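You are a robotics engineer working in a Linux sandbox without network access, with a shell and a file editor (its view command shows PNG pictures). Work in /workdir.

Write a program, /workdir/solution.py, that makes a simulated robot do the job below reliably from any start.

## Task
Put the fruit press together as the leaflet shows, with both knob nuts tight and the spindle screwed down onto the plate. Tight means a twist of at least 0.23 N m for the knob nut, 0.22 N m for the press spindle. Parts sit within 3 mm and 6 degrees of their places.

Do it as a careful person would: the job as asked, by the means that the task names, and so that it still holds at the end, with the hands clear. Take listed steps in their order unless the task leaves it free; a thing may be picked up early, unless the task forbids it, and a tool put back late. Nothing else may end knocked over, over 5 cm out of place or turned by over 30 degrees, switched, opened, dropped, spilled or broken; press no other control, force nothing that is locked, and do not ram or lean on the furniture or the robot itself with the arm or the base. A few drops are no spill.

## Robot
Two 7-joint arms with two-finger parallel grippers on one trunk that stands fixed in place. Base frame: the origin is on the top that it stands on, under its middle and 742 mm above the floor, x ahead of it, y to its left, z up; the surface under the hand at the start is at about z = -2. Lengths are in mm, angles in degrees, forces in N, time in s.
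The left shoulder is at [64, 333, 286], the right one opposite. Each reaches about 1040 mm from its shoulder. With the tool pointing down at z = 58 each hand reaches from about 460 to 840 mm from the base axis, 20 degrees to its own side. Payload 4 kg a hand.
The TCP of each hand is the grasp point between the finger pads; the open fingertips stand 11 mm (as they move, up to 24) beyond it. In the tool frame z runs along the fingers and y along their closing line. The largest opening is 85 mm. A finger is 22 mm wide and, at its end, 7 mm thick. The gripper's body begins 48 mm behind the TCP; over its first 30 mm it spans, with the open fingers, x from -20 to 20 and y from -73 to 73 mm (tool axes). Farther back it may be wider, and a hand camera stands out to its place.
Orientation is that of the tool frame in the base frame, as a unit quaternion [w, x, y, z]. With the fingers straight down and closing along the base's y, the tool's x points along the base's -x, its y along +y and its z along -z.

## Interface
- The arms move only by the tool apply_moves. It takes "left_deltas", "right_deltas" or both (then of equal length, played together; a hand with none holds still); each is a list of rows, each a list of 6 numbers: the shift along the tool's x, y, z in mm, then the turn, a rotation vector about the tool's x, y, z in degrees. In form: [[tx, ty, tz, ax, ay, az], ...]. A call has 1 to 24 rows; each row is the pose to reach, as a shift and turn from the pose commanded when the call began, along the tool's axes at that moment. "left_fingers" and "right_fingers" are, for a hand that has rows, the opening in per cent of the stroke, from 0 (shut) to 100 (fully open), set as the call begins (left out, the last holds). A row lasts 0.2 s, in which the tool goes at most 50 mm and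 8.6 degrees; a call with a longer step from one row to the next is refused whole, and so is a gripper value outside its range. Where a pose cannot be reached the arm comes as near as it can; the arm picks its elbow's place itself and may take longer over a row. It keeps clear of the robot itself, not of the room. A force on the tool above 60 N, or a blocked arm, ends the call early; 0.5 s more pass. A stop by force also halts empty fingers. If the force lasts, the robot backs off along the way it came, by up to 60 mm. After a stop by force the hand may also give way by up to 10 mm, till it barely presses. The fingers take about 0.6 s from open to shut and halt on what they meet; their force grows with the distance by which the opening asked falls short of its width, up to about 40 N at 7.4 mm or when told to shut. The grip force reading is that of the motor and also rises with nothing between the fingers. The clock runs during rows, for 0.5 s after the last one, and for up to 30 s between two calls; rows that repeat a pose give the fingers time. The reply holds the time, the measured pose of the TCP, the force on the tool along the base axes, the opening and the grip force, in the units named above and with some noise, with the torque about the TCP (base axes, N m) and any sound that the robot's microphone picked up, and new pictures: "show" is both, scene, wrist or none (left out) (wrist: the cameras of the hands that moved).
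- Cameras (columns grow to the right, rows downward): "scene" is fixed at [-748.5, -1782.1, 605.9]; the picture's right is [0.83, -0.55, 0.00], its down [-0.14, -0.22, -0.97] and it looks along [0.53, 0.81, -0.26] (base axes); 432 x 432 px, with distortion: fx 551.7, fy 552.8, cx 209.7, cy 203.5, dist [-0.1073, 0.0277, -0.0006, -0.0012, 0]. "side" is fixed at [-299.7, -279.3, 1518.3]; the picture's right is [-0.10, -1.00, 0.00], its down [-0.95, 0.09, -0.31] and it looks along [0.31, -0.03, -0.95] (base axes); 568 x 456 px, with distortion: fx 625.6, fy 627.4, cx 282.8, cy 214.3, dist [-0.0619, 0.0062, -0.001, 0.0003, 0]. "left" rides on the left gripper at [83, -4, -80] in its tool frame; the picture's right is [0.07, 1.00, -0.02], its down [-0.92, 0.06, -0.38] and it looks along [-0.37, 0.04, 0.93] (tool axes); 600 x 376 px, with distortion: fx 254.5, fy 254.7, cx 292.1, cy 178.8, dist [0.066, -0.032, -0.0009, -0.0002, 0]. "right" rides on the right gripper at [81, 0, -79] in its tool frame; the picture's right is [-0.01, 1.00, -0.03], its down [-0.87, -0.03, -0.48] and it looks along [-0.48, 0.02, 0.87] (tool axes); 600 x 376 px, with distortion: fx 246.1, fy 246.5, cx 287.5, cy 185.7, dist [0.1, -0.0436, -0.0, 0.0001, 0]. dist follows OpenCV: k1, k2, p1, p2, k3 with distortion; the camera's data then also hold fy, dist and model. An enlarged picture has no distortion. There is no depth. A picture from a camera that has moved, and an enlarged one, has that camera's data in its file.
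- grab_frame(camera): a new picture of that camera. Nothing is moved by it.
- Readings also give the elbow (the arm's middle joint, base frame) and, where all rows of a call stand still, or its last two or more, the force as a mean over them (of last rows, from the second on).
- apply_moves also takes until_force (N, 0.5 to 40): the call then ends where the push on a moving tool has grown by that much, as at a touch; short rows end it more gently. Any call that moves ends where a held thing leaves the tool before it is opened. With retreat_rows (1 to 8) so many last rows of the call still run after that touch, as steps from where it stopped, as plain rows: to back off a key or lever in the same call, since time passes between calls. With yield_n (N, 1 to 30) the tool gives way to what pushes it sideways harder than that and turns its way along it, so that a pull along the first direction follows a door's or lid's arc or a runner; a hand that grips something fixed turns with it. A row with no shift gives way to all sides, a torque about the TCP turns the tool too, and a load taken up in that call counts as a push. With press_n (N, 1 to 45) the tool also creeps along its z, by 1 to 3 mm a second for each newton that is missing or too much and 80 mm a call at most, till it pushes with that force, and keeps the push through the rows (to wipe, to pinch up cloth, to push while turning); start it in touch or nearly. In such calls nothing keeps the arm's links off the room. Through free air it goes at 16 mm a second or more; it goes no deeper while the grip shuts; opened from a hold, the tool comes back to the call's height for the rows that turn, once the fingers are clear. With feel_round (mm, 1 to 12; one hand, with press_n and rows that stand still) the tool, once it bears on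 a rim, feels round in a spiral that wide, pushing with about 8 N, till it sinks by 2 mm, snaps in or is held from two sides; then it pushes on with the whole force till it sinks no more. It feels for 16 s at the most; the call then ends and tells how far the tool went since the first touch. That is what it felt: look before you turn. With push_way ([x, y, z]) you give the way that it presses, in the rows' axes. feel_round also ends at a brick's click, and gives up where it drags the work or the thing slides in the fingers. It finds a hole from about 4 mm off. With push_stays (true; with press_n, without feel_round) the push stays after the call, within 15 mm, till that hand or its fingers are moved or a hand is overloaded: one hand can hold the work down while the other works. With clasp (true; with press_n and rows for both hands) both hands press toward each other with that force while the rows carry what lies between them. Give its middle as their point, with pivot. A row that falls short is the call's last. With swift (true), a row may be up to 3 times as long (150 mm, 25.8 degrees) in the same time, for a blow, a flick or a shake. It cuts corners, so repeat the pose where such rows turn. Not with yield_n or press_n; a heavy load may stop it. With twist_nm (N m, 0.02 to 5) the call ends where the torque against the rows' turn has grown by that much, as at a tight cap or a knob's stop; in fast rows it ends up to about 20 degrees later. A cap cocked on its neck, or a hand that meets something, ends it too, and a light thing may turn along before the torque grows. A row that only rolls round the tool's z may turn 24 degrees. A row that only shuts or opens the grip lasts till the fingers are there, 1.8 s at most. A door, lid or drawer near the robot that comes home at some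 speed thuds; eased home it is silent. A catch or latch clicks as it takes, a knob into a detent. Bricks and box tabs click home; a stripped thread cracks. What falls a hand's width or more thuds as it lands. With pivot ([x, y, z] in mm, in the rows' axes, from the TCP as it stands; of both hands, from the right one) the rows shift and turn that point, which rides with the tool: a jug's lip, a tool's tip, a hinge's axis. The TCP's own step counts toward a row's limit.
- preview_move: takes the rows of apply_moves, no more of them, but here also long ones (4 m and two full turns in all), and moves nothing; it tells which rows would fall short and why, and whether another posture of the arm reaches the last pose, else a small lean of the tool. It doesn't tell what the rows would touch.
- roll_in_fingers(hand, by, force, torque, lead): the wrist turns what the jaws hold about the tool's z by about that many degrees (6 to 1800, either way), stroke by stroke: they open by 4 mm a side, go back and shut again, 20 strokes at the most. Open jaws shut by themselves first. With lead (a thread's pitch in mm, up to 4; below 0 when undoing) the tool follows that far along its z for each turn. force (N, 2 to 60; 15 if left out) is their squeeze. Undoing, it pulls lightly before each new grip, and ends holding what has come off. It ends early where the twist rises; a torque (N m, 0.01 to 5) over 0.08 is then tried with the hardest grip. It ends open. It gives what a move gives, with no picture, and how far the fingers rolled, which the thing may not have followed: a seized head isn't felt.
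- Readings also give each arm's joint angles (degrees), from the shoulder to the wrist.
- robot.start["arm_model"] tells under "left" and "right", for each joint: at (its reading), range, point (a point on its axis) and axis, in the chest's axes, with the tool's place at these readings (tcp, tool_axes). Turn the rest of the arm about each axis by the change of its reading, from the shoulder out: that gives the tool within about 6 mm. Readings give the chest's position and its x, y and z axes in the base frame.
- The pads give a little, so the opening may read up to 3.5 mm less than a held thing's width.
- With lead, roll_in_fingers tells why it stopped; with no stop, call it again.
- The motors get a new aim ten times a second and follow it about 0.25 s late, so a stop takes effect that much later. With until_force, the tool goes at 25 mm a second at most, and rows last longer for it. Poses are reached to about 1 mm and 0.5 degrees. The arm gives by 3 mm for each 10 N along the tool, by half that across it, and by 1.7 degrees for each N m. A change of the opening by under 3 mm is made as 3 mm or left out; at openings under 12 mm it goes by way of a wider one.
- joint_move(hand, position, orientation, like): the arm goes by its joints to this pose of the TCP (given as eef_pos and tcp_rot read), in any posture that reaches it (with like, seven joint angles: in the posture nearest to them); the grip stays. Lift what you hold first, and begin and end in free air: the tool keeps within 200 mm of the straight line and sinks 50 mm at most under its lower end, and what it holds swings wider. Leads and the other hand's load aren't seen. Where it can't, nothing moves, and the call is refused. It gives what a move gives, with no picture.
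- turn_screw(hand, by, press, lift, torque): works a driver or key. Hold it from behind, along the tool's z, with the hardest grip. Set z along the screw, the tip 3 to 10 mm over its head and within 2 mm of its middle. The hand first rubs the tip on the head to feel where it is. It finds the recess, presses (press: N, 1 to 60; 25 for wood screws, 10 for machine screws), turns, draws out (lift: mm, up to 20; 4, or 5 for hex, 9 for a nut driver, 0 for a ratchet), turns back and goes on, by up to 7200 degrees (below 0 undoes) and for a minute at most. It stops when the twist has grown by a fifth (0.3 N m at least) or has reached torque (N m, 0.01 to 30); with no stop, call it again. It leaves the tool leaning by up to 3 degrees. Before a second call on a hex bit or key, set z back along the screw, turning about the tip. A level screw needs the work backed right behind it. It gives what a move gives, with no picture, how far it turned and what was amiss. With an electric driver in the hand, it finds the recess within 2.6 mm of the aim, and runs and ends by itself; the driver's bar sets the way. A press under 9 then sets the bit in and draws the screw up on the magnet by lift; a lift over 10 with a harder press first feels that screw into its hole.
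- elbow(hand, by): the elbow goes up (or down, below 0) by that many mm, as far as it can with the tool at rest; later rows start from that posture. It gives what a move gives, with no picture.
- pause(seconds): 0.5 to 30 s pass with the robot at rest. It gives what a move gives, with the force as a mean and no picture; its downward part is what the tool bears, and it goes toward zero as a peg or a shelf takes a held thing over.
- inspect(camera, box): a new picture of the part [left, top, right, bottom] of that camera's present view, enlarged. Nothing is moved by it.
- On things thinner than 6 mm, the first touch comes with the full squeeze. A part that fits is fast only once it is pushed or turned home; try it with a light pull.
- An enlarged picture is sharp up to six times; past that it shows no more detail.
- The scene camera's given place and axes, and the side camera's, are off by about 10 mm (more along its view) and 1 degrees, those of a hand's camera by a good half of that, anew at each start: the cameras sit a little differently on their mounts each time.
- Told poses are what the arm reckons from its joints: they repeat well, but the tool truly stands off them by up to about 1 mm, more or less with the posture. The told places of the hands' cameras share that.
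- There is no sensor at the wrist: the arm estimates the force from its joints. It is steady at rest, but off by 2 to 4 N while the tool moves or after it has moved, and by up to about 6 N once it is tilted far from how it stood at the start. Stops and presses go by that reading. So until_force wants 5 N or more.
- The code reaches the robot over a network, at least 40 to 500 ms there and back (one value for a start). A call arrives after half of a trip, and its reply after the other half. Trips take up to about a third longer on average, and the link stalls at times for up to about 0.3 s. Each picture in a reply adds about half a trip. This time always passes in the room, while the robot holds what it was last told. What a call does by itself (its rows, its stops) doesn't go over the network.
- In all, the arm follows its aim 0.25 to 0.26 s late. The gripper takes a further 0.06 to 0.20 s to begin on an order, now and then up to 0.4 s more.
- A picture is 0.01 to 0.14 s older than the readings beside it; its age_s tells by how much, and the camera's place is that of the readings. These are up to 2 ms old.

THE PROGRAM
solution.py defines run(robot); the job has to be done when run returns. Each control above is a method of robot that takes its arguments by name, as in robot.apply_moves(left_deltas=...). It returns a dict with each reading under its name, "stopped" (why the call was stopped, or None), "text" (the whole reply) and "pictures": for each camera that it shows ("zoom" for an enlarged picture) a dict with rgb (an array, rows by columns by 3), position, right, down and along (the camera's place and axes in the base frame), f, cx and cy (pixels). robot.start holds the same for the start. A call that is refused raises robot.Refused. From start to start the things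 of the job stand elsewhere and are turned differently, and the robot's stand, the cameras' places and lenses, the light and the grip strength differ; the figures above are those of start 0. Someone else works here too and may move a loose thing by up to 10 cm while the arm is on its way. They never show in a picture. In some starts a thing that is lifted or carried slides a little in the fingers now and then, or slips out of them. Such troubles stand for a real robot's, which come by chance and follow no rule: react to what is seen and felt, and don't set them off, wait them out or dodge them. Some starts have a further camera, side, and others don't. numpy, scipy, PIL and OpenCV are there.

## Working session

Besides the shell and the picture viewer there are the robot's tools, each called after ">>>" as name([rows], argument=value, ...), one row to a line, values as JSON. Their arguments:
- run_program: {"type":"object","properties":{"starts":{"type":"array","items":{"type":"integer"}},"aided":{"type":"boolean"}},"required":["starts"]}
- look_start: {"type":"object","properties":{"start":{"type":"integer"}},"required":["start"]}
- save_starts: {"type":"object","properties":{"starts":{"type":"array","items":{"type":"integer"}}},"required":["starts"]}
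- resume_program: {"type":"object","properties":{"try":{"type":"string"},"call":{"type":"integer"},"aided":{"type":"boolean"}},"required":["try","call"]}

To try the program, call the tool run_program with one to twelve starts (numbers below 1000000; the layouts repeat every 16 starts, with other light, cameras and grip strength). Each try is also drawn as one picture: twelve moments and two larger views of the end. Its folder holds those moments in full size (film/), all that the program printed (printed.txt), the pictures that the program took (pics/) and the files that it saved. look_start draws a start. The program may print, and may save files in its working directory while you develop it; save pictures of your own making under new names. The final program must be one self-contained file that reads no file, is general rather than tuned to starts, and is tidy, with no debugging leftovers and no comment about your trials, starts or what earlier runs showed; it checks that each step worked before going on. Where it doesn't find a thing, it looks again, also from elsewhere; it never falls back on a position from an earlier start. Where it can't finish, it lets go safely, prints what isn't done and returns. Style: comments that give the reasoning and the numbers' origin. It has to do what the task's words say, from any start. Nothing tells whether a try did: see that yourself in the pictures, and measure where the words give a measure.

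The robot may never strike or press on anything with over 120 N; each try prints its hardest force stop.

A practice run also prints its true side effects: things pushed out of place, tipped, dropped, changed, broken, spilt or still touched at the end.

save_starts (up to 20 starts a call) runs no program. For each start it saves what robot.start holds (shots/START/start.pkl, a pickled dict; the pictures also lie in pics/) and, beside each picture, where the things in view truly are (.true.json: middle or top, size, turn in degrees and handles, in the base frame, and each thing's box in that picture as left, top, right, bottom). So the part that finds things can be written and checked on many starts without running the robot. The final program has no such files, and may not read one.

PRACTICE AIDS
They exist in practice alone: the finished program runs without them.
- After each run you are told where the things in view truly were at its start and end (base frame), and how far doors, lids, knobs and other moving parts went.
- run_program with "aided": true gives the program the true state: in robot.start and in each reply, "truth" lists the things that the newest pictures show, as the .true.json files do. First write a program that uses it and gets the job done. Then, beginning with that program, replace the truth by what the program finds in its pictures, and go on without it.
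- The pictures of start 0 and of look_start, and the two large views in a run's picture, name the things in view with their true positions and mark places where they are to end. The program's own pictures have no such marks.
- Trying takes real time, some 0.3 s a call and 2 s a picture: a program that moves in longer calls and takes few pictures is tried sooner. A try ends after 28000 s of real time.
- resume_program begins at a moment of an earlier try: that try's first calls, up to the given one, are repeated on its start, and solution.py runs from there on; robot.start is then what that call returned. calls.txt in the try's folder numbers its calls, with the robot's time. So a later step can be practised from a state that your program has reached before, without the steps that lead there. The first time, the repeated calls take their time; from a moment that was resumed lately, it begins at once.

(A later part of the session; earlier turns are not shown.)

```bash
cd /workdir && sed -n 1,340p src/90_job.py
```

```text
# ------------------------------------------------------------------------------ fitting

# A Place tells which arms may set a thing at a pose. On its way down the thing meets its
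# counterpart `gate` above that pose. A loose counterpart, the `guide`, is looked at again at the
# last moment. The fingers let go `short` above the pose, after a clockwise turn by `stroke`.
# Where nothing leads a thing to the middle of its place, the place is `roomy`.
Place = namedtuple("Place", "arms pose gate guide short stroke roomy", defaults=(0, None, 0, 0, False))
Plan = namedtuple("Plan", "cost arm grip goal")


class Fitter(Bench):
    """Takes things, sets them in and screws them tight."""

    HOVER = 70  # from this far above a grip the camera sees the thing between the fingers
    TOUCH = 12  # N; three times the error of the force reading
    TIGHT = 0.3  # N m; what is asked, and 0.07 for the drift of the reading's zero

    def __init__(self, robot):
        super().__init__(robot)
        self.tried = Counter()

    @staticmethod
    def approach(thing, arm, grip):
        """Grips from much the same side count as one when it comes to trying another."""
        return thing, arm, round((thing.pose @ grip.pose).yaw / 60) % 6

    def plans(self, thing, place, ghosts=()):
        """All ways to take a thing and set it at a place, best first."""
        turns = range(0, 360, 360 // thing.symmetry if thing.symmetry and not place.stroke else 20)
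        plans = []
        for arm in place.arms:
            obstacles, known = self.obstacles(arm, thing), {}

            def setting(pose, opening):
                key = tuple(np.round(np.r_[pose.p, 100 * pose.R[:, 0]]))
                if key not in known:
                    known[key] = self.effort(arm, pose, opening, max(place.gate + 25, self.HOVER), [*obstacles, *ghosts])
                return known[key]
            for grip in thing.grips():
                start = thing.pose @ grip.pose
                taking = (self.effort(arm, start, grip.opening, max(thing.rise + 30, self.HOVER), obstacles) + grip.cost
                          + 4 * self.tried[self.approach(thing, arm, grip)] + 7 * self.arms.index(arm))
                for goal in map(place.pose.spun, turns if taking < np.inf else ()):
                    ends = [goal.raised(place.short).spun(-angle) @ grip.pose.drawn_back(back)
                            for angle in range(0, place.stroke + 1, 20) for back in sorted({0, thing.retreat})]
                    cost = taking + max(setting(end, grip.opening) for end in ends)
                    if cost < np.inf:
                        spin = abs(arm.joints(ends[0])[6] - arm.joints(start)[6])
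                        plans.append(Plan(cost + spin / 200, arm, grip, goal))
        return sorted(plans, key=lambda plan: plan.cost)

    def choose(self, thing, place):
        """The best plan with a clear way to the thing, on to its place and away from there, or None."""
        checked = Counter()
        for plan in self.plans(thing, place):
            side = self.approach(thing, plan.arm, plan.grip)
            checked[side] += 1
            if checked[side] > 2:
                continue
            arm, grip, double = plan.arm, plan.grip, copy(plan.arm)
            start, end = thing.pose @ grip.pose, plan.goal @ grip.pose
            double.imagine(start.raised(thing.rise + 30), grip.width, thing, grip.pose.inverse())
            if (self.accessible(arm, start.raised(self.HOVER), grip.opening)
                    and self.route(double, end.raised(place.gate + 25), grip.width)
                    and self.accessible(arm, end.drawn_back(thing.retreat).raised(self.HOVER), grip.opening)):
                return plan
            self.tried[side] += 1
        return None

    def take(self, thing, plan):
        arm, grip = plan.arm, plan.grip
        self.tried[self.approach(thing, arm, grip)] += 1
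        self.travel(arm, (thing.pose @ grip.pose).raised(self.HOVER), grip.opening)
        for reach, height in ((8, 38), (3, 0)):
            if not self.confirm(arm, thing, reach):
                thing.lost = True
                raise Trouble(f"the {thing.name} has to be looked for")
            arm.go((thing.pose @ grip.pose).raised(height), 5, until_force=self.TOUCH)
        arm.trim(thing.pose @ grip.pose, 0.8)
        arm.shut(thing, grip)
        arm.load, arm.grip, arm.hold, thing.stood = thing, grip, arm.pose.inverse() @ thing.pose, thing.pose
        arm.go(arm.aim.raised(thing.rise + 30), 10)
        self.confirm_hold(arm)

    def skim(self, arm, goal):
        """Carries the load toward a goal as far as it can stay low over the table."""
        for angles in np.linspace(arm.joints(goal), arm.angles, 20):
            over = arm.links(angles)[2]
            stop = Pose((*over.p[:2], arm.aim.p[2]), arm.aim.R).spun(over.yaw - arm.aim.yaw)
            if apart(stop.p, arm.aim.p) < 60:
                break
            if arm.strain(stop) < np.inf and self.gaps(arm, stop, arm.opening, self.obstacles(arm)).min() > 35:
                double = copy(arm)
                double.imagine(stop, arm.opening, arm.load, arm.hold)
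                if self.route(arm, stop, arm.opening, low=True) and self.route(double, goal, arm.opening):
                    self.travel(arm, stop, low=True)
                    break

    def put(self, arm, place):
        """Sets the load in and lets go. If it catches on a rim, it is lifted and tried again,
        first as it is then seen, next a little to each side, and most of all along the line of sight."""
        thing, guide = arm.load, place.guide or Thing(Pose())
        seat = guide.pose.inverse() @ place.pose

        def above(height):
            return (guide.pose @ seat).raised(height) @ arm.hold.inverse()
        if thing.tumbles:
            self.skim(arm, above(place.gate + 25))
        self.travel(arm, above(place.gate + 25))
        self.confirm_hold(arm)
        for along, across in ((0, 0), (0, 0), (1.3, 0), (-1.3, 0), (0, 1), (0, -1), (2.6, 0), (-2.6, 0)):
            if isinstance(thing, Stave) and arm.opening < arm.grip.width - 2.5:  # the pads account for 1 mm
                self.lay_down(arm)
                raise Trouble("the stave had slid till it hung by its bevel")
            arm.go(above(place.gate + 4), 6)
            if place.guide:
                self.confirm(arm, guide)
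            self.confirm_hold(arm)
            arm.trim(above(place.gate + 4).shifted(thing.play * turn(z=arm.aim.yaw) @ (along, across, 0)))
            if (self.catch if place.stroke else self.sink)(arm, place._replace(pose=guide.pose @ seat)):
                self.release(arm, arm.grip.opening, thing.retreat)
                thing.pose = upright((*(guide.pose @ seat).p[:2], thing.pose.p[2] if place.stroke else
                                      (guide.pose @ seat).p[2]), thing.pose.yaw)
                return
        raise Trouble(f"the {thing.name} doesn't go in")

    def sink(self, arm, place):
        """Lowers the load till it bears on something; True if that is as deep as it should be."""
        def height():
            return arm.load.pose.p[2] - place.pose.p[2] - place.short
        arm.follow(arm.way(arm.aim.raised(-height() - 5), 3), until_force=self.TOUCH)
        if height() < arm.load.slack:
            self.confirm_hold(arm)  # it might have stayed on the rim while the fingers slid on
        if height() >= arm.load.slack:
            return False
        if place.roomy:  # the arm gives sideways as it bears down
            arm.trim(place.pose.raised(height() + 1) @ arm.hold.inverse())
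        return True

    def catch(self, arm, place):
        """Drops a thread into its lead-in and turns it under a light push; True if it then
        holds against a pull."""
        thing, start = arm.load, arm.aim
        push = dict(press_n=8, push_way=(-arm.aim.R[2]).tolist())
        arm.follow([arm.aim] * int(5 + 3 * place.gate), **push)
        axis, step = Pose(place.pose.p), 20 if start.lean > 179.9 else 8
        turns = [axis.spun(-angle) @ axis.inverse() for angle in np.linspace(0, place.stroke, 2 + place.stroke // step)]
        arm.follow([about @ arm.aim for about in turns[1:]], **push)
        # The push has left the robot's aim about 3 mm too deep, so 8 mm up pull with some 15 N.
        depth = arm.pose.p[2]
        arm.follow([arm.aim.raised(z) for z in (2, 4, 6, 8, 8, 8)])
        if arm.pose.p[2] < depth + 2:
            return True
        arm.go(turns[-1] @ start, 4)
        arm.follow([about @ start for about in turns[::-1]])
        return False

    def release(self, arm, opening, back=0):
        """Opens the fingers and lifts them off; from under a leaning thing they are first drawn back."""
        arm.load = None
        arm.set_fingers(opening)
        if back:
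            arm.go(arm.aim.drawn_back(back), 5)
        arm.go(arm.aim.raised(self.HOVER), 12)

    def handiest(self, arm, poses, opening, dislikes=0.0, touched=None):
        """The one of these poses that the arm takes most easily from where it is."""
        obstacles = self.obstacles(arm, *(touched or [thing for thing in self.things if isinstance(thing, (Hoop, Stave))]))
        costs = np.array([self.effort(arm, pose, opening, 0, obstacles) for pose in poses]) + dislikes
        if min(costs) == np.inf:
            raise Trouble("the hand has no room where it is needed")
        return poses[np.argmin([cost if cost == np.inf else cost + abs(arm.joints(pose)[6] - arm.angles[6]) / 50
                                for cost, pose in zip(costs, poses)])]

    @contextmanager
    def touching(self, arm, poses, opening, dislikes=0.0):
        """Holds the fingertips just over the handiest of these poses, gives that pose, and
        afterwards lifts them straight off."""
        touch = self.handiest(arm, poses, opening, dislikes)
        self.travel(arm, touch.raised(50), opening)
        arm.go(touch.raised(10), 12)
        yield touch
        for _ in range(2):  # the first time, the rows count from an aim that is still too deep
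            arm.follow(arm.way(Pose((*arm.pose.p[:2], touch.p[2] + 50), touch.R), 10))

    @staticmethod
    def wipe(arm, touch, way, force):
        """Bears down, and then along a way. Friction holds the hand back, so the aim is moved on
        by what is still missing."""
        arm.go(touch.raised(2), 12)
        arm.follow([arm.aim] * 6, press_n=force)
        for _ in range(5):
            miss = (touch.p + way - arm.pose.p) * (1, 1, 0)
            if np.linalg.norm(miss) < 0.5:
                break
            arm.follow([arm.aim.shifted(share * miss) for share in (0.2, 0.4, 0.6, 0.8, 0.8)], press_n=force)

    def wipe_top(self, arm, top, goal, force):
        """Wipes a point on top of a thing toward a goal with the shut fingers."""
        poses = [Pose(top - slanted(fingertip(0), yaw, tilt), hand_axes(yaw, tilt))
                 for yaw, tilt in product(range(0, 360, 15), (0, -15, 15))]
        with self.touching(arm, poses, 0, [180 - pose.lean for pose in poses]) as touch:
            self.wipe(arm, touch, (goal - top) * (1, 1, 0), force)

    def stopovers(self, thing):
        """Places to set a thing down meanwhile. A stave stands only in the rack. The table is
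        known to be bare only between the parts of the kit and right beside the thing."""
        if isinstance(thing, (Stave, Spindle)):
            seats = [other.stood for other in self.things if type(other) is type(thing)
                     and self.vacant(other.stood.p, *(t for t in self.things if type(t) is not type(thing)))]
            return [Place(self.arms, seat.spun(angle), thing.rise - 10)
                    for seat in [thing.pose] * (not thing.lost) + seats for angle in (0, 180)]
        grid = np.vstack([self.between[::4], *[upright((*thing.pose.p[:2], self.table), angle)([(25, 0, 0), (50, 0, 0)])
                                               for angle in range(0, 360, 30)]])
        options = []
        for yaw in range(0, 360 // thing.symmetry, 30) if thing.symmetry else [0]:
            cover = grid[:, None] + upright((0, 0, 0), yaw)(np.vstack([thing.rims() * (k, k, 0) for k in (0, 0.5, 1)])[::2])
            room = np.min([other.distance(cover).min(1) for other in self.obstacles(self.arms[0], thing)], axis=0)
            worth = np.minimum(room, 40) - np.abs(np.linalg.norm(grid - self.arms[0].foot, axis=1) - 420) / 10
            free = room > 8
            while free.any():
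                best = np.flatnonzero(free)[worth[free].argmax()]
                options.append((worth[best], upright(grid[best], yaw)))
                free &= apart(grid, grid[best]) > 60
        return [Place(self.arms, pose) for _, pose in sorted(options, key=lambda option: -option[0])]

    def detour(self, thing, place):
        """The first stopover by way of which a thing can get to a place, or None."""
        double, within_grasp = copy(thing), self.plans(thing, Place(self.arms, thing.pose))
        for stopover in self.stopovers(thing) if within_grasp else ():
            double.pose = stopover.pose
            if self.choose(double, place) and self.choose(thing, stopover):
                return stopover
        return None

    def carry(self, thing, place):
        """Brings a thing to a place, by way of a stopover if no grip suits both ends."""
        self.stand_up(thing)
        plan = self.choose(thing, place)
        stopover = not plan and self.detour(thing, place)
        if stopover:
            self.carry(thing, stopover)
            plan = self.choose(thing, place)
        if not plan:
            raise Trouble(f"no grip on the {thing.name} suits its place")
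        self.take(thing, plan)
        self.put(plan.arm, place._replace(pose=plan.goal))
        return plan.arm

    def stand_up(self, thing):
        for _ in range(5):
            if not thing.fallen:
                return
            self.tip_up(thing)
            self.refind(thing)
        raise Trouble(f"the {thing.name} doesn't come to stand upright")

    def tip_up(self, thing):
        """Turns a fallen thing onto its next face, or brings it to where there is room for that. The
        hand can't lean far enough to lay it down on that face, so all but a stave are let go aslant."""
        fallen, thing.lost = thing.fallen, True
        lean = thing.rolled(thing.rests[fallen.roll]) @ fallen.lie.inverse()
        for cramped, place in product((False, True), self.stopovers(thing if isinstance(thing, Stave) else fallen)):
            fallen.pose = fallen.pose.spun(0 if fallen.symmetry else 50)  # a round one may be tipped any way
            goal = place._replace(pose=place.pose @ lean)
            if cramped:
                place = goal = self.detour(fallen, goal)
            if goal and self.choose(fallen, goal):
                self.carry(fallen, goal)
                thing.pose = place.pose
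                return
        self.drag_clear(fallen)

    def drag_clear(self, fallen):
        """Where the fingers have no room beside a lying stave, they bear on it and wipe it into the open."""
        def room(way):
            rims = fallen.pose(fallen.rims())
            return np.mean([self.clearance(rims + share * way, fallen).min() for share in (0.2, 0.4, 1)])
        if not isinstance(fallen.thing, Stave) or room(0) > 25:
            raise Trouble(f"no grip would stand the {fallen.name} up")
        top = fallen.pose((fallen.height + 4) * UP)
        self.wipe_top(self.arms[0], top, top + max((30 * heading(angle) for angle in range(0, 360, 15)), key=room), 8)

    def clear_away(self, thing):
        """Lays a fallen thing on the bare table."""
        place = next((place for place in self.stopovers(thing.fallen) if self.choose(thing.fallen, place)), None)
        if place:
            thing.lost = True
            self.carry(thing.fallen, place)
            thing.pose = place.pose
            self.refind(thing)

    def lay_down(self, arm):
        """Stands the load on the bare table, with room to sink onto its side."""
        thing = arm.load
        foot = Pose(thing.rolled(90).p * (1, 1, 0) + 40 * UP, turn(y=10)) @ arm.hold.inverse()
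        poses = [place.pose @ foot for place in self.stopovers(Fallen(thing, 90))]
        self.travel(arm, self.handiest(arm, poses, arm.opening, touched=[thing]))
        self.let_go()
        thing.lost = True

    def arrived(self, thing, pose):
        """Whether a thing is at a pose already. A lost one is looked for there, then all round."""
        last = (thing.fallen or thing).pose
        if thing.lost and apart(last.p, pose.p) < 15:
            thing.pose = upright(pose.p, last.yaw)
            arm, poses = self.lookouts(pose.p + thing.height * UP, 260)
            self.travel(arm, poses[0], STROKE)
            thing.lost = not self.confirm(arm, thing, 4)
        if thing.lost:
            thing.pose = upright((*last.p[:2], thing.stood.p[2]), last.yaw)
            self.refind(thing)
        return apart(thing.pose.p, pose.p) < 15

    def install(self, thing, place):
        """Brings a thing to its place, unless it is already there, and sees that it sits there."""
        if not self.arrived(thing, place.pose) and not self.confirm(self.carry(thing, place), thing, 4):
            thing.lost = True
            raise Trouble(f"the {thing.name} isn't seen in its place")

    def tighten(self, thing, seat):
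        """Screws a caught thread down to the height `seat` in half turns, and tight."""
        arm, pitch, idle = self.arms[0], thing.PITCH * self.scale, []
        grip = min(thing.grips(), key=lambda grip: (grip.cost, abs(grip.pose.yaw)))
        azimuth = bearing(thing.pose.p - arm.foot)
        for stroke in range(30):
            # Each stroke ends with the camera a quarter turn clockwise from the arm's plane.
            angle = 150 + wrap(thing.pose.yaw - azimuth - 60, 180) if thing.symmetry or stroke else 180
            thing.pose = upright(thing.pose.p, azimuth - 90 + angle)
            # A stop comes 0.25 s late, so the last stretch is turned slowly. Rolling makes the
            # elbow drift, and only rolling back at the same rate undoes that.
            step = 22.5 if thing.pose.p[2] - pitch * angle / 360 > seat + 1.5 else 5
            if stroke == 0 or abs(arm.angles[2]) > 135:
                self.travel(arm, (thing.pose @ grip.pose).raised(38), grip.opening)
            else:
                arm.roll(30 - (thing.pose.yaw - arm.aim.yaw + 30) % 360, step)
            pose, seen = self.measure(arm, thing, (0, 0, 1.5, 0, 0, 3 * bool(thing.symmetry)), 4)
            if seen > self.SEEN:
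                thing.pose = pose
            arm.go(thing.pose @ grip.pose, 6)
```

```bash
cd /workdir && sed -n 340,666p src/90_job.py
```

```text
            arm.go(thing.pose @ grip.pose, 6)
            idle = idle or [arm.torque[2]]
            arm.shut(thing, grip)
            start, tight = arm.pose.yaw, False
            if arm.roll(angle, step, pitch, twist_nm=0.4):
                tight = self.bites(arm, thing, np.median(idle))
            else:
                idle.append(arm.torque[2])  # what a free-running thread reads
            turned = (start - arm.pose.yaw + 30) % 360 - 30
            thing.pose = thing.pose.spun(-turned).raised(-pitch * turned / 360)
            if tight:
                self.release(arm, grip.opening)
                if thing.pose.p[2] > seat + 3:
                    raise Trouble(f"the {thing.name} is fast {thing.pose.p[2] - seat:.0f} mm above its seat")
                return
            arm.set_fingers(grip.opening)
            if thing.DUCK:
                arm.go(arm.aim.raised(thing.DUCK), 16)
        raise Trouble(f"the {thing.name} doesn't come tight")

    def bites(self, arm, thing, idle):
        """Turns on in small steps; True once the mean of the latest twists is above TIGHT
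        by twice its standard error."""
        twists = []
        for _ in range(25):
            arm.follow([arm.aim @ upright((0, 0, 0), thing.CREEP)] * 2)
            twists.append(arm.torque[2] - idle)
            for count in range(3, len(twists) + 1):
                twist = np.mean(twists[-count:])
                if twist > self.TIGHT + 2 * thing.SCATTER / np.sqrt(count):
                    print(f"The {thing.name} is tight at {twist:.2f} N m.")
                    return True
        return False

    def back_off(self):
        """Puts back what a hand still holds, and brings the hands up into free air."""
        for arm in self.arms:
            if not arm.load and not arm.parked:
                arm.set_fingers(max(arm.opening + 8, 20))
            higher = arm.aim.raised(30 if arm.load else self.HOVER)
            if arm.aim.p[2] < 350 and arm.strain(higher) < np.inf:
                arm.go(higher, 6)
            if arm.load:
                self.put(arm, Place([arm], arm.load.stood, arm.load.rise - 10))

    def let_go(self):
        """Lowers what could not be put anywhere until it rests, so that it doesn't fall."""
        for arm in self.arms:
            if arm.load:
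                arm.follow(arm.way(arm.aim.raised(self.table - arm.load.pose.p[2]), 5), until_force=self.TOUCH)
                self.release(arm, arm.grip.opening)


# ------------------------------------------------------------------------------ the job

class Job(Fitter):
    """The leaflet's steps. Each may be called again after it has run into trouble."""

    # The slot at the tab comes first. Those next to the posts follow while there is still
    # room for the fingers beside them.
    SLOTS = (0, 90, 270, 180, 45, 315, 135, 225)
    SHOULDERS = Ring.TOP + Stave.SHOULDER - Stave.TENON  # their height above the ring's foot

    def steps(self):
        return [("finding the parts", self.lay_out), ("the stave ring", self.set_ring),
                *[(f"stave {number + 1}", partial(self.set_stave, number)) for number in range(8)],
                ("the hoop", self.set_hoop), ("the plate", self.set_plate), ("the beam", self.set_beam),
                *[(f"knob nut {number + 1}", partial(self.set_nut, number)) for number in range(2)],
                ("the spindle", self.set_spindle)]

    def lay_out(self):
        self.survey()
        self.find_leaflet()
        self.gauge_posts()
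        self.ring, self.beam, self.plate, self.hoop, rack, block = map(self.find, (Ring, Beam, Plate, Hoop, Rack, Block))
        self.staves = [Stave(rack.at(*seat), self.scale) for seat in Rack.SEATS]
        self.things += self.staves
        self.nuts = [self.find(Nut), self.find(Nut)]
        self.spindle = self.find(Spindle, lambda points: block.distance(points) < -32 * self.scale, 6)
        self.map_table()

    def gauge_posts(self):
        """The two studs fix the press's place, the table's height and the kit's scale far better
        than the views from afar do."""
        arm, poses = self.lookouts(self.press.pose.p, 400)
        for pose in poses:
            self.travel(arm, pose, STROKE)
            if self.confirm(arm, self.press, 8):
                break
        else:
            raise Trouble("the press base isn't where it seemed to be")
        self.studs = [Stud(self.press.at(0, y, Press.STUD), self.scale) for y in Press.POSTS]
        for stud in self.studs:
            if not self.pinpoint(stud, lambda yaw: Pose(stud.pose.p + 35 * UP, hand_axes(yaw))):
                raise Trouble("a post's stud isn't seen")
        first, second = (stud.pose.p for stud in self.studs)
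        scale = apart(first, second) / np.ptp(Press.POSTS)
        if abs(scale - self.scale) > 0.02 or abs(first[2] - second[2]) > 1.2:
            raise Trouble("the studs, as they are seen, wouldn't suit the beam")
        self.scale = self.press.scale = scale
        self.press.pose = upright((first + second) / 2 - Press.STUD * scale * UP, bearing(second - first) - 90)
        self.table = self.press.pose.p[2]

    def on_axis(self, z, gate, **more):
        """A place on the press's axis. Only the main arm has measured where that is."""
        return Place(self.arms[:1], self.press.at(z=z), gate * self.scale, **more)

    def slot(self, angle):
        pose = self.ring.at(*Ring.SLOTS * heading(angle)[:2], Ring.TOP - Stave.TENON, angle)
        return Place(self.arms, pose, Stave.TENON * self.scale, self.ring)

    def set_ring(self):
        place = self.on_axis(Press.FLOOR, Press.RIM - Press.FLOOR, roomy=True)
        self.install(self.ring, place._replace(arms=self.arms))  # the pan has play enough for either arm

    def sort_staves(self, first):
        """Shares the staves that are left out to the free slots so that the wrists have the
        easiest time. One that no grip suits as yet waits for its neighbours to go, and a fallen
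        one for room in the rack."""
        staves, places = self.staves[first:], [self.slot(angle) for angle in self.SLOTS[first:]]
        ghosts = [Stave(place.pose, self.scale) for place in places]
        costs = [[1000 - 100 * number if stave.fallen else
                  min([plan.cost for plan in self.plans(stave, place, ghosts[:number])], default=500 - 20 * number)
                  for stave in staves] for number, place in enumerate(places)]
        self.staves[first:] = [staves[index] for index in linear_sum_assignment(costs)[1]]

    def set_stave(self, number):
        place, stave = self.slot(self.SLOTS[number]), self.staves[number]
        if not self.arrived(stave, place.pose):
            if stave.fallen and apart(stave.pose.p, self.ring.pose.p) < self.ring.radius + stave.height / 2:
                self.clear_away(stave)
            self.sort_staves(number)
        self.install(self.staves[number], place)

    def overlook(self, point, distance):
        """Brings the main arm's camera straight above a point."""
        arm = self.arms[0]
        self.travel(arm, self.handiest(arm, [arm.facing(point, distance, yaw) for yaw in range(0, 360, 15)], STROKE), STROKE)

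    def set_hoop(self):
        """The inner finger meets the staves' tops when the hoop has only just passed their
        bevels, so it is let go there."""
        seat = self.ring.at(z=self.SHOULDERS)
        if not self.arrived(self.hoop, seat):
            self.carry(self.hoop, Place(self.arms, seat, (Stave.TOP - Stave.SHOULDER) * self.scale, short=25 * self.scale))
        self.true_basket(1.0)

    def true_basket(self, first_leeway):
        """The hoop is a push fit, and the loose staves let it tip. So its highest side is pressed
        down, harder if need be, and hoop and ring are brought to the middle, by turns."""
        arm, hoop, ring = self.arms[0], self.hoop, self.ring
        seat, force, wipe, pinch = self.press.at(z=Press.FLOOR + self.SHOULDERS), 24, False, False
        ring.filled, slots = True, [Ring.SLOTS * self.scale * heading(angle) for angle in self.SLOTS]
        # Of the 3 mm that are allowed; a stave's top may be off by twice as much as its middle.
        for leeway, lean in np.linspace((first_leeway, 2.5), (2.0, 5.0), 18):
            self.see_basket(arm, seat)
            height, slope = hoop.pose.p[2] - seat.p[2], -hoop.radius * hoop.pose.R[:2, 2]
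            middle = upright((*ring.pose.p[:2], seat.p[2]), ring.pose.yaw)
            astray, adrift = apart(hoop.pose.p, middle.p), max(apart(middle(slot), seat(slot)) for slot in slots)
            if height + np.linalg.norm(slope) > 2.5:
                self.press_hoop(arm, middle, bearing(slope), force)
                force = min(force + 6, 40)
            elif height - np.linalg.norm(slope) < -3:
                self.pinch_basket(arm, middle, bearing(slope), rock=4)
            elif max(adrift, 0.72 * astray, apart(hoop.pose.p, seat.p) - 0.4) < leeway:
                top, plumb = self.leaning_stave(arm)
                if apart(top, plumb) < lean:
                    return
                side = bearing(top - middle.p)
                pinch = not pinch and abs(wrap(side - middle.yaw, 180)) < 70  # the posts leave no room for it
                if pinch:
                    self.pinch_basket(arm, middle, side)
                else:  # the hoop's friction may keep it aslant
                    self.wipe_top(arm, top, plumb, 15)
            elif 0.72 * astray < leeway:  # ring and hoop share what is left between them
                self.centre_basket(arm, seat.shifted((middle.p - hoop.pose.p) * (0.3, 0.3, 0)))
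            else:
                wipe = not wipe and astray < 3.8 * self.scale  # beyond that, it hangs over the shoulders
                if wipe:
                    self.wipe_hoop(arm, middle)
                else:
                    self.pinch_basket(arm, middle, bearing(middle.p - hoop.pose.p))
        raise Trouble("the hoop doesn't settle on the staves' shoulders")

    def see_basket(self, arm, seat):
        """The hoop's tilt takes views from all round, and so does what shows of the ring."""
        self.overlook(seat.p, 270)
        self.hoop.pose, stances = seat, [arm.aim.shifted(55 * heading(seat.yaw + a)) for a in (0, 120, 240)]
        guesses = [(*(aside * heading(a))[:2], z, *(tip * heading(a + 90))) for z in (-3, 8, 19)
                   for aside, tip, a in [(0, 0, 0), *product([6], (2, 12), self.SLOTS)]]
        pose, seen = self.measure(arm, self.hoop, (3, 3, 6, 5, 5, 0), 6, seat, np.array(guesses), stances)
        if seen < self.SEEN:
            raise Trouble("the hoop isn't seen round the staves")
        self.hoop.pose, self.ring.pose = pose, self.press.at(z=Press.FLOOR)
        self.ring.pose, seen = self.measure(arm, self.ring, (2, 2, 0.3, 0, 0, 2), 5, stances=stances[::-1])
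        if seen < 0.75 * self.SEEN:  # much of it lies in deep shade
            raise Trouble("the ring isn't seen under the staves")

    def leaning_stave(self, arm):
        """The top of the stave that leans most, and where it would be if that stood plumb."""
        tops, leans = [], np.array([(0, 0, 0, 0, outward, 0) for outward in (0, -2, -4, 2)])
        for stave, angle in zip(self.staves, self.SLOTS):
            stave.pose = self.slot(angle).pose
            pose, seen = self.measure(arm, stave, (0.3, 0.3, 0.5, 1.5, 1.5, 1.5), 5, guesses=leans)
            tops.append([p(stave.height * UP) for p in (pose if seen > self.SEEN else stave.pose, stave.pose)])
        return max(tops, key=lambda pair: apart(*pair))

    def astride(self, arm, side):
        """Touching the hoop's rim, astride the stave that is nearest to a side."""
        hoop, opening, poses, dislikes = self.hoop, 34 * self.scale + 5, [], []
        for slot, half in product(self.ring.pose.yaw + np.array(self.SLOTS), (0, 180)):
            # From 53 outward, the fingertips cover the rim and miss the corners of the next staves.
            rim = hoop.pose(hoop.pose.R.T @ heading(slot) * (53, 53, 0) * self.scale + hoop.height * UP)
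            poses.append(Pose(rim + 11 * heading(slot) + fingertip(opening) * UP, hand_axes(slot + half)))
            dislikes.append(abs(wrap(slot - side)))
        return self.touching(arm, poses, opening, dislikes)

    def press_hoop(self, arm, middle, side, force):
        """The fingertips draw the hoop to the middle on the way down, or its far side would miss the shoulders."""
        with self.astride(arm, side) as touch:
            drop = touch.p[2] - fingertip(arm.opening) - self.hoop.height - middle.p[2]
            drawn = touch.shifted((middle.p - self.hoop.pose.p) * (1, 1, 0) * np.clip(drop / 10, 0, 1))
            corners = [arm.aim, touch.raised(-1), drawn.raised(-2 - max(drop, 0) / 3),
                       drawn.raised(-drop - 0.3 * force)]  # the arm gives by 0.3 mm a newton
            arm.follow([pose for a, b in zip(corners, corners[1:]) for pose in arm.way(b, 2.5, a)], until_force=force)

    def wipe_hoop(self, arm, middle):
        """Holds down the side that stands out and wipes it inward, 1 mm further for the staves' play."""
        way = (middle.p - self.hoop.pose.p) * (1, 1, 0)
        with self.astride(arm, bearing(-way)) as touch:
            self.wipe(arm, touch, way + unit(way), 15)

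    def pinch_basket(self, arm, middle, side, rock=0):
        """Pinching a stave against the hoop stands both upright in the hand's middle.
        Rocking it outward in its slot lifts the hoop's far side over the shoulders."""
        slots = [(slot, half) for slot in self.SLOTS if slot % 180 != 90 for half in (90, -90)]  # not at the posts
        grips = [self.hoop.pinch(55.1 * heading(slot) + 6 * UP, slot + half, 0, 14.2, 26) for slot, half in slots]
        goal = self.handiest(arm, [middle @ grip.pose for grip in grips], grips[0].opening,
                             [abs(wrap(middle.yaw + slot - side)) for slot, _ in slots])
        self.travel(arm, goal.raised(self.HOVER), grips[0].opening)
        arm.go(goal, 5, until_force=self.TOUCH)
        arm.trim(goal)
        arm.set_fingers(0)
        if rock:
            tenon = self.slot(bearing(goal.p - middle.p) - middle.yaw).pose.raised(Stave.TENON * self.scale)
            arm.follow([tenon @ Pose(R=turn(y=rock * share)) @ tenon.inverse() @ arm.aim
                        for share in np.minimum(np.r_[1:8, 7:-1:-1, 0] / 4, 1)])
        self.release(arm, grips[0].opening)

    def centre_basket(self, arm, seat):
        """The ring has more play in the pan than is allowed, so it is slid to the middle by its tab.
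        Where the leaflet leaves no room for that, a stave pulls it along, further by its play."""
        ring, way = self.ring, (seat.p - self.ring.pose.p) * (1, 1, 0)
        grips = [ring.pinch((94, 0, 13), yaw, tilt, 22, 14) for yaw in (0, 180) for tilt in range(-20, 21, 5)]
        try:
            goal = self.handiest(arm, [ring.pose @ grip.pose for grip in grips], grips[0].opening,
                                 [grip.cost for grip in grips], [ring])
        except Trouble:
            self.pinch_basket(arm, seat.shifted(Stave.play * unit(way)), bearing(way))
            return
        self.travel(arm, goal.raised(self.HOVER), grips[0].opening)
        arm.go(goal, 5, until_force=self.TOUCH)
        arm.trim(goal)
        arm.shut(ring, grips[0])
        middle = arm.pose.inverse()(ring.pose.p)
        goal = upright(ring.pose.p + way, seat.yaw) @ ring.pose.inverse() @ arm.pose
        for _ in range(6):  # joints and ring stick, so the aim is moved on by what is still missing
            if max(apart(goal.p, arm.pose.p), apart(goal(middle), arm.pose(middle))) < 0.3:
                break
            skew = turn_vector(goal.R @ arm.pose.R.T)[2]
            arm.follow([arm.aim.shifted(0.7 * (goal.p - arm.pose.p)).spun(0.7 * skew)] * 2)
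        self.release(arm, grips[0].opening)

    def set_plate(self):
        """The plate has play in the basket, so it is set again until it is under the spindle."""
        arm, place = self.arms[0], self.on_axis(Press.FLOOR + Ring.TOP, Stave.TOP - Stave.TENON, roomy=True)
        for leeway in np.linspace(1.0, 2.0, 5):
            if self.arrived(self.plate, place.pose):
                self.plate.pose = Pose((*self.plate.pose.p[:2], place.pose.p[2]))
                self.true_basket(1.6)  # it may have brushed the staves
                seen = self.pinpoint(self.plate, partial(arm.facing, place.pose.p, 300))
                if seen and apart(self.plate.pose.p, place.pose.p) < leeway:
                    return
            self.carry(self.plate, place)
        raise Trouble("the plate doesn't stay in the basket's middle")

    def set_beam(self):
        self.install(self.beam, self.on_axis(Press.SHOULDER, Press.STUD - Press.SHOULDER))

    def screw(self, thing, mouth, seat):
        """Starts a thread at its mouth, unless it is already there, and runs it down to a seat."""
        lead_in = thing.LEAD_IN * self.scale
        if not self.arrived(thing, mouth.raised(-lead_in)):
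            self.carry(thing, Place(self.arms[:1], mouth.raised(-lead_in), lead_in, stroke=180))
        self.tighten(thing, seat.p[2])

    def set_nut(self, number):
        nut, mouth = self.nuts[number], self.studs[number].pose
        if not self.arrived(nut, mouth.raised(-Nut.LEAD_IN)) and not self.examine(nut, nut.pose):
            raise Trouble("the knob nut has to be looked for")
        self.screw(nut, mouth, self.press.at(z=Press.SHOULDER + Beam.TOP))

    def set_spindle(self):
        self.screw(self.spindle, self.press.at(z=Press.SHOULDER + Beam.BUSH),
                   self.press.at(z=Press.FLOOR + Ring.TOP + Plate.TOP))

    def work(self, name, step, tries=6):
        """Tries a step until it has worked; False if it never does."""
        for number in range(tries):
            try:
                if number:
                    self.back_off()
                step()
                return True
            except Exception as trouble:  # whatever it is, the hands must still be brought clear in the end
                print(f"Trouble with {name}: {trouble}")
        return False


def run(robot):
    job = Job(robot)
    steps = job.steps()
    while steps and job.work(*steps[0]):
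        del steps[0]
    if not job.work("clearing the hands", job.back_off, 1):
        job.work("letting go", job.let_go, 1)
    print("Not done: " + ", ".join(name for name, _ in steps) if steps else "The press is put together and tight.")
```

```bash
cd /workdir && cat src/30_edges.py && cat dev/tail.py && cat dev/f.py
```

```text
# ------------------------------------------------------------------------------ outlines
# An outline is an array with one row for each sample: its point, its direction and a cue.
# The inside lies to the left of the direction, and the cue holds the weights of red, green
# and blue by which the inside exceeds the outside. Differences survive any colour cast.

BRIGHT = np.array([0.4, 0.4, 0.4])
DARK = -BRIGHT
WARM = np.array([1.0, 0.0, -1.0])
RED = np.array([1.0, -1.0, 0.0])
YELLOW = np.array([0.0, 1.0, -1.0])
ANY = np.zeros(3)


def edge(points, directions, cue):
    return np.c_[points, unit(directions), np.tile(cue, (len(points), 1))]


def line(a, b, cue, step=3.0):
    a, b = np.array(a, float), np.array(b, float)
    count = max(2, int(round(np.linalg.norm(b - a) / step)))
    share = (np.arange(count)[:, None] + 0.75) / (count + 0.5)
    return edge(a + share * (b - a), np.tile(b - a, (count, 1)), cue)


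def polygon(corners, cue, step=3.0):
    corners = np.array(corners, float)
    return np.vstack([line(a, b, cue, step) for a, b in zip(corners, np.roll(corners, -1, 0))])


def rectangle(centre, length, width, cue, yaw=0.0, step=3.0):
    corners = np.array([(1, 1, 0), (-1, 1, 0), (-1, -1, 0), (1, -1, 0)]) * (length / 2, width / 2, 0)
    return polygon(upright(centre, yaw)(corners), cue, step)


def arc(centre, radius, cue, middle=0.0, span=360.0, count=36):
    a = np.radians(middle + span * ((np.arange(count) + 0.5) / count - 0.5))
    return edge(centre + radius * np.c_[np.cos(a), np.sin(a), 0 * a], np.c_[-np.sin(a), np.cos(a), 0 * a], cue)


def rod(a, b, radius, eye, cue, step=3.0):
    """The two flanks that a cylinder from a to b shows to the eye."""
    a, b = np.array(a, float), np.array(b, float)
    side = np.cross(unit(b - a), eye - a)
    if side @ side < 2 * radius ** 2:  # seen end on
        return np.empty((0, 9))
    side *= radius / np.sqrt(side @ side - radius ** 2)
    return np.vstack([line(a + side, b + side, cue, step), line(b - side, a - side, cue, step)])


def solid(sections, eye, step):
    """The silhouette and the sharp creases of a body lofted through level polygons."""
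    faces = [sections[0][::-1], sections[-1]] + [
        np.array([lower[i - 1], lower[i], upper[i], upper[i - 1]])
        for lower, upper in zip(sections, sections[1:]) for i in range(len(lower))]
    normals = {}
    for face in faces:
        area = np.cross(face, np.roll(face, -1, 0)).sum(0)
        if np.linalg.norm(area) > 1:
            normals.update({(tuple(a), tuple(b)): unit(area) for a, b in zip(face, np.roll(face, -1, 0))})
    lines = []
    for (a, b), normal in normals.items():
        beyond = normals.get((b, a), normal)
        if normal @ (eye - a) > 0 and (beyond @ (eye - a) <= 0 or normal @ beyond < 0.7 and a < b):
            lines.append(line(a, b, ANY, step if a[2] == b[2] else 2 * step))
    return np.vstack(lines)


def screened(edges, eye, inside):
    """For each sample, whether a body lies before it, and whether behind it; inside(points) tells the body."""
    sight = unit(eye - edges[:, :3])[:, None] * np.arange(1, 60)[:, None]
    return [inside(edges[:, None, :3] + way * sight).any(1) for way in (1, -1)]


def moved(outline, pose, scale=1.0):
    return np.c_[pose(scale * outline[:, :3]), outline[:, 3:6] @ pose.R.T, outline[:, 6:]]


def edges_near(view, outline, reach):
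    """Searches `reach` mm to both sides of each sample for colour steps that suit its cue.

    Gives the samples' pixels, their outward normals in mm per pixel, and the offsets (mm)
    and strengths (0 to 1) of the best steps."""
    pixels = view.project(outline[:, :3])
    along = unit(view.project(outline[:, :3] + 0.1 * outline[:, 3:6]) - pixels)
    out = np.c_[-along[:, 1], along[:, 0]]
    per_mm = view.f[0] / np.maximum((outline[:, :3] - view.eye.p) @ view.eye.R[:, 2], 30)
    spacing = np.maximum(0.5, reach * per_mm / 24)
    across = spacing[:, None, None] * np.arange(-28, 29)[:, None] * out[:, None]
    strip = pixels[:, None, None] + np.array([-2.4, -1.2, 0, 1.2, 2.4])[:, None, None] * along[:, None, None]
    profile = view.colours((strip + across[:, None]).reshape(len(pixels), -1, 2))
    profile = cv2.GaussianBlur(profile.reshape(len(pixels), 5, -1, 3).mean(1), (7, 1), 1.3)
    drop = profile[:, :-4] - profile[:, 4:]
    cue = outline[:, None, 6:]
    step = np.where(cue.any(-1), (drop * cue).sum(-1), 0.7 * np.linalg.norm(drop, axis=-1))
    before, here, after = step[:, :-2], step[:, 1:-1], step[:, 2:]
    place = np.arange(-25, 26) + 0.5 * (before - after) / np.minimum(before - 2 * here + after, -1e-6)
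    # Steps under 3 grey levels are grain; from about 20 on, one is as good as another.
    height = np.where((here > before) & (here >= after), np.maximum(here - 3, 0), 0)
    height *= view.contains(pixels, 4)[:, None]
    best = np.argsort(-height, axis=1)[:, :4]
    height, place = np.take_along_axis(height, best, 1), np.take_along_axis(place, best, 1)
    strength = height / (0.5 * height + 0.5 * height[:, :1] + 6)
    return pixels, out / per_mm[:, None], np.clip(place, -26, 26) * (spacing / per_mm)[:, None], strength


def settle(trace, views, spread, reach, fine=0.3):
    """Finds the x for which the outlines trace(x, view) lie on the edges of all views.

    `spread` is how far each entry of x may be from zero. The tolerance shrinks from `reach`
    to `fine` mm, so that the outline as a whole decides which edges are its own. Returns x
    and, for each view, the support (0 to 1) of each sample, NaN where it is out of sight."""
    spread = np.array(spread, float)
    x = np.zeros(len(spread))
    for width in (reach, max(reach / 3, 4 * fine)):
        slopes, offsets, strengths, seen = [], [], [], []
        for view in views:
            pixels, out, offset, strength = edges_near(view, trace(x, view), width)
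            slopes.append(np.stack([100 * ((view.project(trace(x + nudge, view)[:, :3]) - pixels) * out).sum(1)
                                    for nudge in np.diag(spread / 100)], 1))
            offsets.append(offset)
            strengths.append(strength)
            seen.append(view.contains(pixels, 4))
        slope, offset, strength = np.vstack(slopes), np.vstack(offsets), np.vstack(strengths)
        so_far, change = x / np.maximum(spread, 1e-9), np.zeros(len(x))
        for tolerance in np.r_[np.geomspace(width / 2, fine, 16), [fine] * 4]:
            miss = offset - (slope @ change)[:, None]
            pull = strength * np.exp(-0.5 * (miss / tolerance) ** 2)
            share = pull / (pull.sum(1, keepdims=True) + 0.3)
            # Neighbouring samples err alike, so five of them count as one against the spread.
            weighted = slope.T / (5 * tolerance ** 2)
            change += np.linalg.solve((weighted * share.sum(1)) @ slope + np.eye(len(x)),
                                      weighted @ (share * miss).sum(1) - so_far - change)
        x = x + change * spread
    support = np.where(np.concatenate(seen), (strength * (np.abs(miss) < 2 * fine)).max(1) > 0.3, np.nan)
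    return x, np.split(support, np.cumsum([len(s) for s in seen])[:-1])


def weakest(view, outline, support):
    """The share of an outline that is supported, in the direction where it is least.

    A plain mean would be content with a long part that has slid along its length."""
    along = unit(view.project(outline[:, :3] + 0.1 * outline[:, 3:6]) - view.project(outline[:, :3]))
    weights = (along @ np.array([heading(a)[:2] for a in range(0, 180, 15)]).T) ** 2
    return float((np.nan_to_num(support) @ weights / (weights.sum(0) + 1)).min())


# ---- dev harness
import pickle,time,os,traceback
np.set_printoptions(suppress=True,precision=2,linewidth=200)
_LOG=open('log.txt','w');_N=[0];_CL=[0,0]
def log(*a):print(f'[{_CL[1]} {_CL[0]:.0f}s]',*a,file=_LOG,flush=True)
_print=print
def print(*a,**k):
    if 'file' in k:return _print(*a,**k)
    log('P',*a)
    if VERBOSE or str(a[0]).startswith(('Trouble','Not done','The press','END','left')):_print(*a,**k)
VERBOSE=False
class _Robot:
    def __init__(s,r):s.r=r;s.start=r.start;s.Refused=r.Refused
    def __getstate__(s):return {}
    def __setstate__(s,d):pass
    def __getattr__(s,n):
        if n.startswith('__'):raise AttributeError(n)
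        def f(**k):
            try:r=getattr(s.r,n)(**k)
            except s.Refused as e:log('  REFUSED',n,e);raise
            _CL[0]=r.get('clock',_CL[0]);_CL[1]+=1
            if r.get('truth'):_TR[:]=r['truth']
            h=k.get('hand') or ('left' if 'left_deltas' in k else 'right')
            if n not in('inspect','grab_frame','preview_move'):
                rows=k.get(h+'_deltas');o={a:(round(b,1) if isinstance(b,float) else b) for a,b in k.items() if a not in('left_deltas','right_deltas','hand','position','orientation','like')}
                t=[l for l in r['text'].split('\n') if l and not l.startswith(('left_','right_','chest','clock','left joints','right joints'))]
                log('   ',n[:5],h[0],(len(rows),np.round(rows[-1],1).tolist()) if rows else '',o or '','->',r[h+'_eef_pos'],'F',r[h+'_ft_force'],'Tz',r[h+'_torque'][2],'op',r[h+'_opening'],r[h+'_grip_force'],'q3',r[h+'_joint angles'][2],'q7',r[h+'_joint angles'][6],r['stopped'] or '',t or '')
            return r
        return f
_TR=[];_LAST={}
_settle=settle
def settle(trace,views,*a,**k):
    x,sup=_settle(trace,views,*a,**k);w=weakest(views[0],trace(x,views[0]),sup[0])
    if w<_LAST.get('w',0):return x,sup
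    _LAST.update(w=w,x=x,sup=sup[0],o=trace(x,views[0]),v=views[0],all=[(v,trace(x,v),u) for v,u in zip(views,sup)]);return x,sup
_MID={'stave':(3.2,0,59),'stave ring':(11,0,11.5),'iron hoop':(0,0,11.1),'pressing plate':(0,0,51.5),'cross beam':(0,0,16),'knob nut':(0,0,9),'press spindle':(0,0,48)}
def _err(thing,pose):
    T=[t for t in _TR if t['name']==thing.name]
    if not T or thing.name not in _MID:return ''
    m=pose(thing.scale*np.array(_MID[thing.name]));t=min(T,key=lambda t:np.linalg.norm(t['centre']-m));return f"TRUE-fit {(t['centre']-m).round(1).tolist()} tilt {t['tilt']}"
_measure=Bench.measure
def _m(self,arm,thing,spread,reach,frame=None,*a,**k):
    if k.get("views"):return _measure(self,arm,thing,spread,reach,frame,*a,**k)
    _LAST.clear();p0=thing.pose;pose,seen=_measure(self,arm,thing,spread,reach,frame,*a,**k);_N[0]+=1
    for i,(v,o,su) in enumerate(_LAST.get('all',[])):
        _N[0]+=i>0;im=v.rgb[:,:,::-1].copy()
        for p,u in zip(v.project(o[:,:3]),su):
            if abs(p).max()<5000:cv2.circle(im,tuple(np.round(p*16).astype(int).tolist()),16,(0,255,0) if u>0 else (0,0,255),-1,cv2.LINE_AA,4)
        cv2.putText(im,f'{_N[0]} {seen:.2f}',(5,22),0,0.7,(0,255,255),2);cv2.imwrite(f'f{_N[0]:03d}.jpg',im)
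        rgb=v.rgb;v.rgb=cv2.imencode('.jpg',rgb[:,:,::-1],[1,97,cv2.IMWRITE_JPEG_SAMPLING_FACTOR,cv2.IMWRITE_JPEG_SAMPLING_FACTOR_444])[1]
        with open('fits.pkl','ab') as f:_dump(dict(n=_N[0],view=v,things=self.things,thing=thing,opening=arm.opening,spread=spread,reach=reach,frame=frame,held=arm.load is thing,pose=pose,seen=seen,truth=list(_TR)),f)
        v.rgb=rgb
    log('  fit',_N[0],thing.name,'HELD' if arm.load is thing else '',f'{seen:.2f}',len(_LAST.get('o',[])),'x',_LAST.get('x'),'at',pose.p,f'yaw {pose.yaw:.1f} lean {pose.lean:.1f}',f'({len(a[0])} guesses)' if a and len(a[0])>1 else '',_err(thing,pose))
    return pose,seen
Bench.measure=_m
class _P(pickle.Pickler):
    def persistent_id(s,o):
        if isinstance(o,type) and globals().get(o.__name__) is o and o.__module__==Pose.__module__:return o.__name__
        if isinstance(o,_Robot):return '_R'
        if isinstance(o,Chart):return '_NONE'
class _U(pickle.Unpickler):
    def persistent_load(s,n):return globals()[n]
_NONE=None
def _dump(o,f):_P(f).dump(o)
def checkpoint(job,name):
    log('CHECKPOINT',name,_CL[1])
    with open(f'ck_{name}.pkl','wb') as f:_dump(job,f)
def restore(path):
    job=_U(open(path,'rb')).load()
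    for a in job.arms:a.read(_R.start);a.home=a.station(0)
    for t in job.things:t.__dict__.setdefault('fallen',None)
    return job
_take=Job.take
def _t(self,thing,plan,*a,**k):
    g=plan.grip.pose;log('TAKE',thing.name,thing.pose.p,plan.arm.name,f'cost {plan.cost:.1f} grip',g.p,f'yaw {g.yaw:.0f} tilt {np.degrees(np.arcsin(g.R[2,0])):.0f}');return _take(self,thing,plan,*a,**k)
Job.take=_t
_pin=Bench.pinpoint
def _p(self,thing,stance):
    _LAST.clear();r=_pin(self,thing,stance);S=[]
    for v,o,u in _LAST.get('all',[]):
        _N[0]+=1;im=v.rgb[:,:,::-1].copy();S.append(weakest(v,o,u))
        for p,w in zip(v.project(o[:,:3]),u):
            if abs(p).max()<5000:cv2.circle(im,tuple(np.round(p*16).astype(int).tolist()),16,(0,255,0) if w>0 else (0,0,255),-1,cv2.LINE_AA,4)
        cv2.putText(im,f'{_N[0]} {S[-1]:.2f}',(5,22),0,0.7,(0,255,255),2);cv2.imwrite(f'f{_N[0]:03d}.jpg',im)
        rgb=v.rgb;v.rgb=cv2.imencode('.jpg',rgb[:,:,::-1],[1,97,cv2.IMWRITE_JPEG_SAMPLING_FACTOR,cv2.IMWRITE_JPEG_SAMPLING_FACTOR_444])[1]
        with open('fits.pkl','ab') as f:_dump(dict(n=_N[0],view=v,things=self.things,thing=thing,opening=85,pin=True,held=False,pose=thing.pose,seen=S[-1],truth=list(_TR)),f)
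        v.rgb=rgb
    log('  pin',_N[0],thing.name,np.array(S),'x',_LAST.get('x'),'at',thing.pose.p);return r
Bench.pinpoint=_p
_work=Job.work
def _w(self,name,step,tries=4):
    _JOB[:]=[self]
    checkpoint(self,name.split(' ',1)[1].replace(' ','') if name.startswith('the') else name.replace(' ',''));log('STEP',name)
    def traced():
        try:step()
        except (Trouble,_R.Refused):raise
        except Exception:log(traceback.format_exc());_print('CRASH',traceback.format_exc()[-200:]);raise
    return _work(self,name,traced,tries)
Job.work=_w
def finish(job,first,last=99,tries=2):
    steps=job.steps()[first:last]
    while steps and job.work(*steps[0],tries):del steps[0]
    print('left',[n for n,_ in steps])
_JOB=[]
def verdict(job):
    T={}
    for cam in ('scene',job.arms[0].name):
        for t in _R.grab_frame(camera=cam)['truth']:T[t['name'],tuple(t['centre'])]=t
    if not hasattr(job,'studs'):return
    s=job.scale;P=job.press.pose;o=[];W={}
    N={'stave ring':[(11,0,37.5)],'iron hoop':[(0,0,127.1)],'pressing plate':[(0,0,100.5)],'cross beam':[(0,0,184)],'knob nut':[(0,y,201) for y in(-103,103)],'press spindle':[(0,0,200)],'stave':[55.25*heading(a)+90*UP for a in range(0,360,45)]}
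    for t in T.values():
        if t['name'] in N:
            d=min((P.inverse()(t['centre'])-s*np.array(n) for n in N[t['name']]),key=np.linalg.norm);W.setdefault(t['name'],[]).append((np.linalg.norm(d),t['tilt']));log('end',t['name'],d,t['tilt'])
    print('END',' '.join(f"{k.split()[-1]}{len(v) if len(N[k])>1 else ''}:{max(a for a,_ in v):.1f}/{max(b for _,b in v)}" for k,v in W.items()))
_run=run
def run(robot):
    global _R
    _R=_Robot(robot);t=time.time()
    try:(globals().get('main') or _run)(_R)
    except Exception:log(traceback.format_exc());_print(traceback.format_exc()[-250:])
    if _TR and _JOB:verdict(_JOB[0])
    log('real',round(time.time()-t),'cpu',round(time.process_time()),'MB',__import__('resource').getrusage(0).ru_maxrss//1024)
def pack(v):
    v=copy(v);v.rgb=cv2.imencode('.jpg',v.rgb[:,:,::-1],[1,97,cv2.IMWRITE_JPEG_SAMPLING_FACTOR,cv2.IMWRITE_JPEG_SAMPLING_FACTOR_444])[1];return v
_rec=Bench.recognise
def _r(self,thing,near,views):
    m,form,pose=r=_rec(self,thing,near,views);P=pose@getattr(form,'lie',Pose())
    for v in views:
        _N[0]+=1;im=v.rgb[:,:,::-1].copy()
        for p in v.project(moved(form.outline(pose.inverse()(v.eye.p)/self.scale),pose,self.scale)[:,:3]):
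            if abs(p).max()<5000:cv2.circle(im,tuple(np.round(p*16).astype(int).tolist()),16,(0,255,0),-1,cv2.LINE_AA,4)
        cv2.putText(im,f'{_N[0]} {m:.2f}',(5,22),0,0.7,(0,255,255),2);cv2.imwrite(f'f{_N[0]:03d}.jpg',im)
    with open('rec.pkl','ab') as f:_dump(dict(n=_N[0],job=self if len(views)>1 else None,thing=thing,near=near,Z=list(map(pack,views)),T=list(_TR),table=self.table),f)
    log('  REC',_N[0],len(views),thing.name,f'{m:.2f} roll {form.roll} at',pose.p.round(),f'lean {P.lean:.0f} bank {np.degrees(np.arctan2(P.R[2,1],P.R[2,0])):.0f}','free' if pose.lean>.01 else 'flat',_err(thing,P));return r
Bench.recognise=_r
from data import *
import data
_R=_NONE=None
class _U(pickle.Unpickler):
    def persistent_load(s,n):return globals()[n]
def fits(run):
    F={}
    with open(f'/workdir/runs/{run}/fits.pkl','rb') as f:
        while True:
            try:d=_U(f).load()
            except EOFError:return F
            d['view'].rgb=cv2.imdecode(d['view'].rgb,1)[:,:,::-1].copy();F[d['n']]=d
def ck(run,name):return _U(open(f'/workdir/runs/{run}/ck_{name}.pkl','rb')).load()
```

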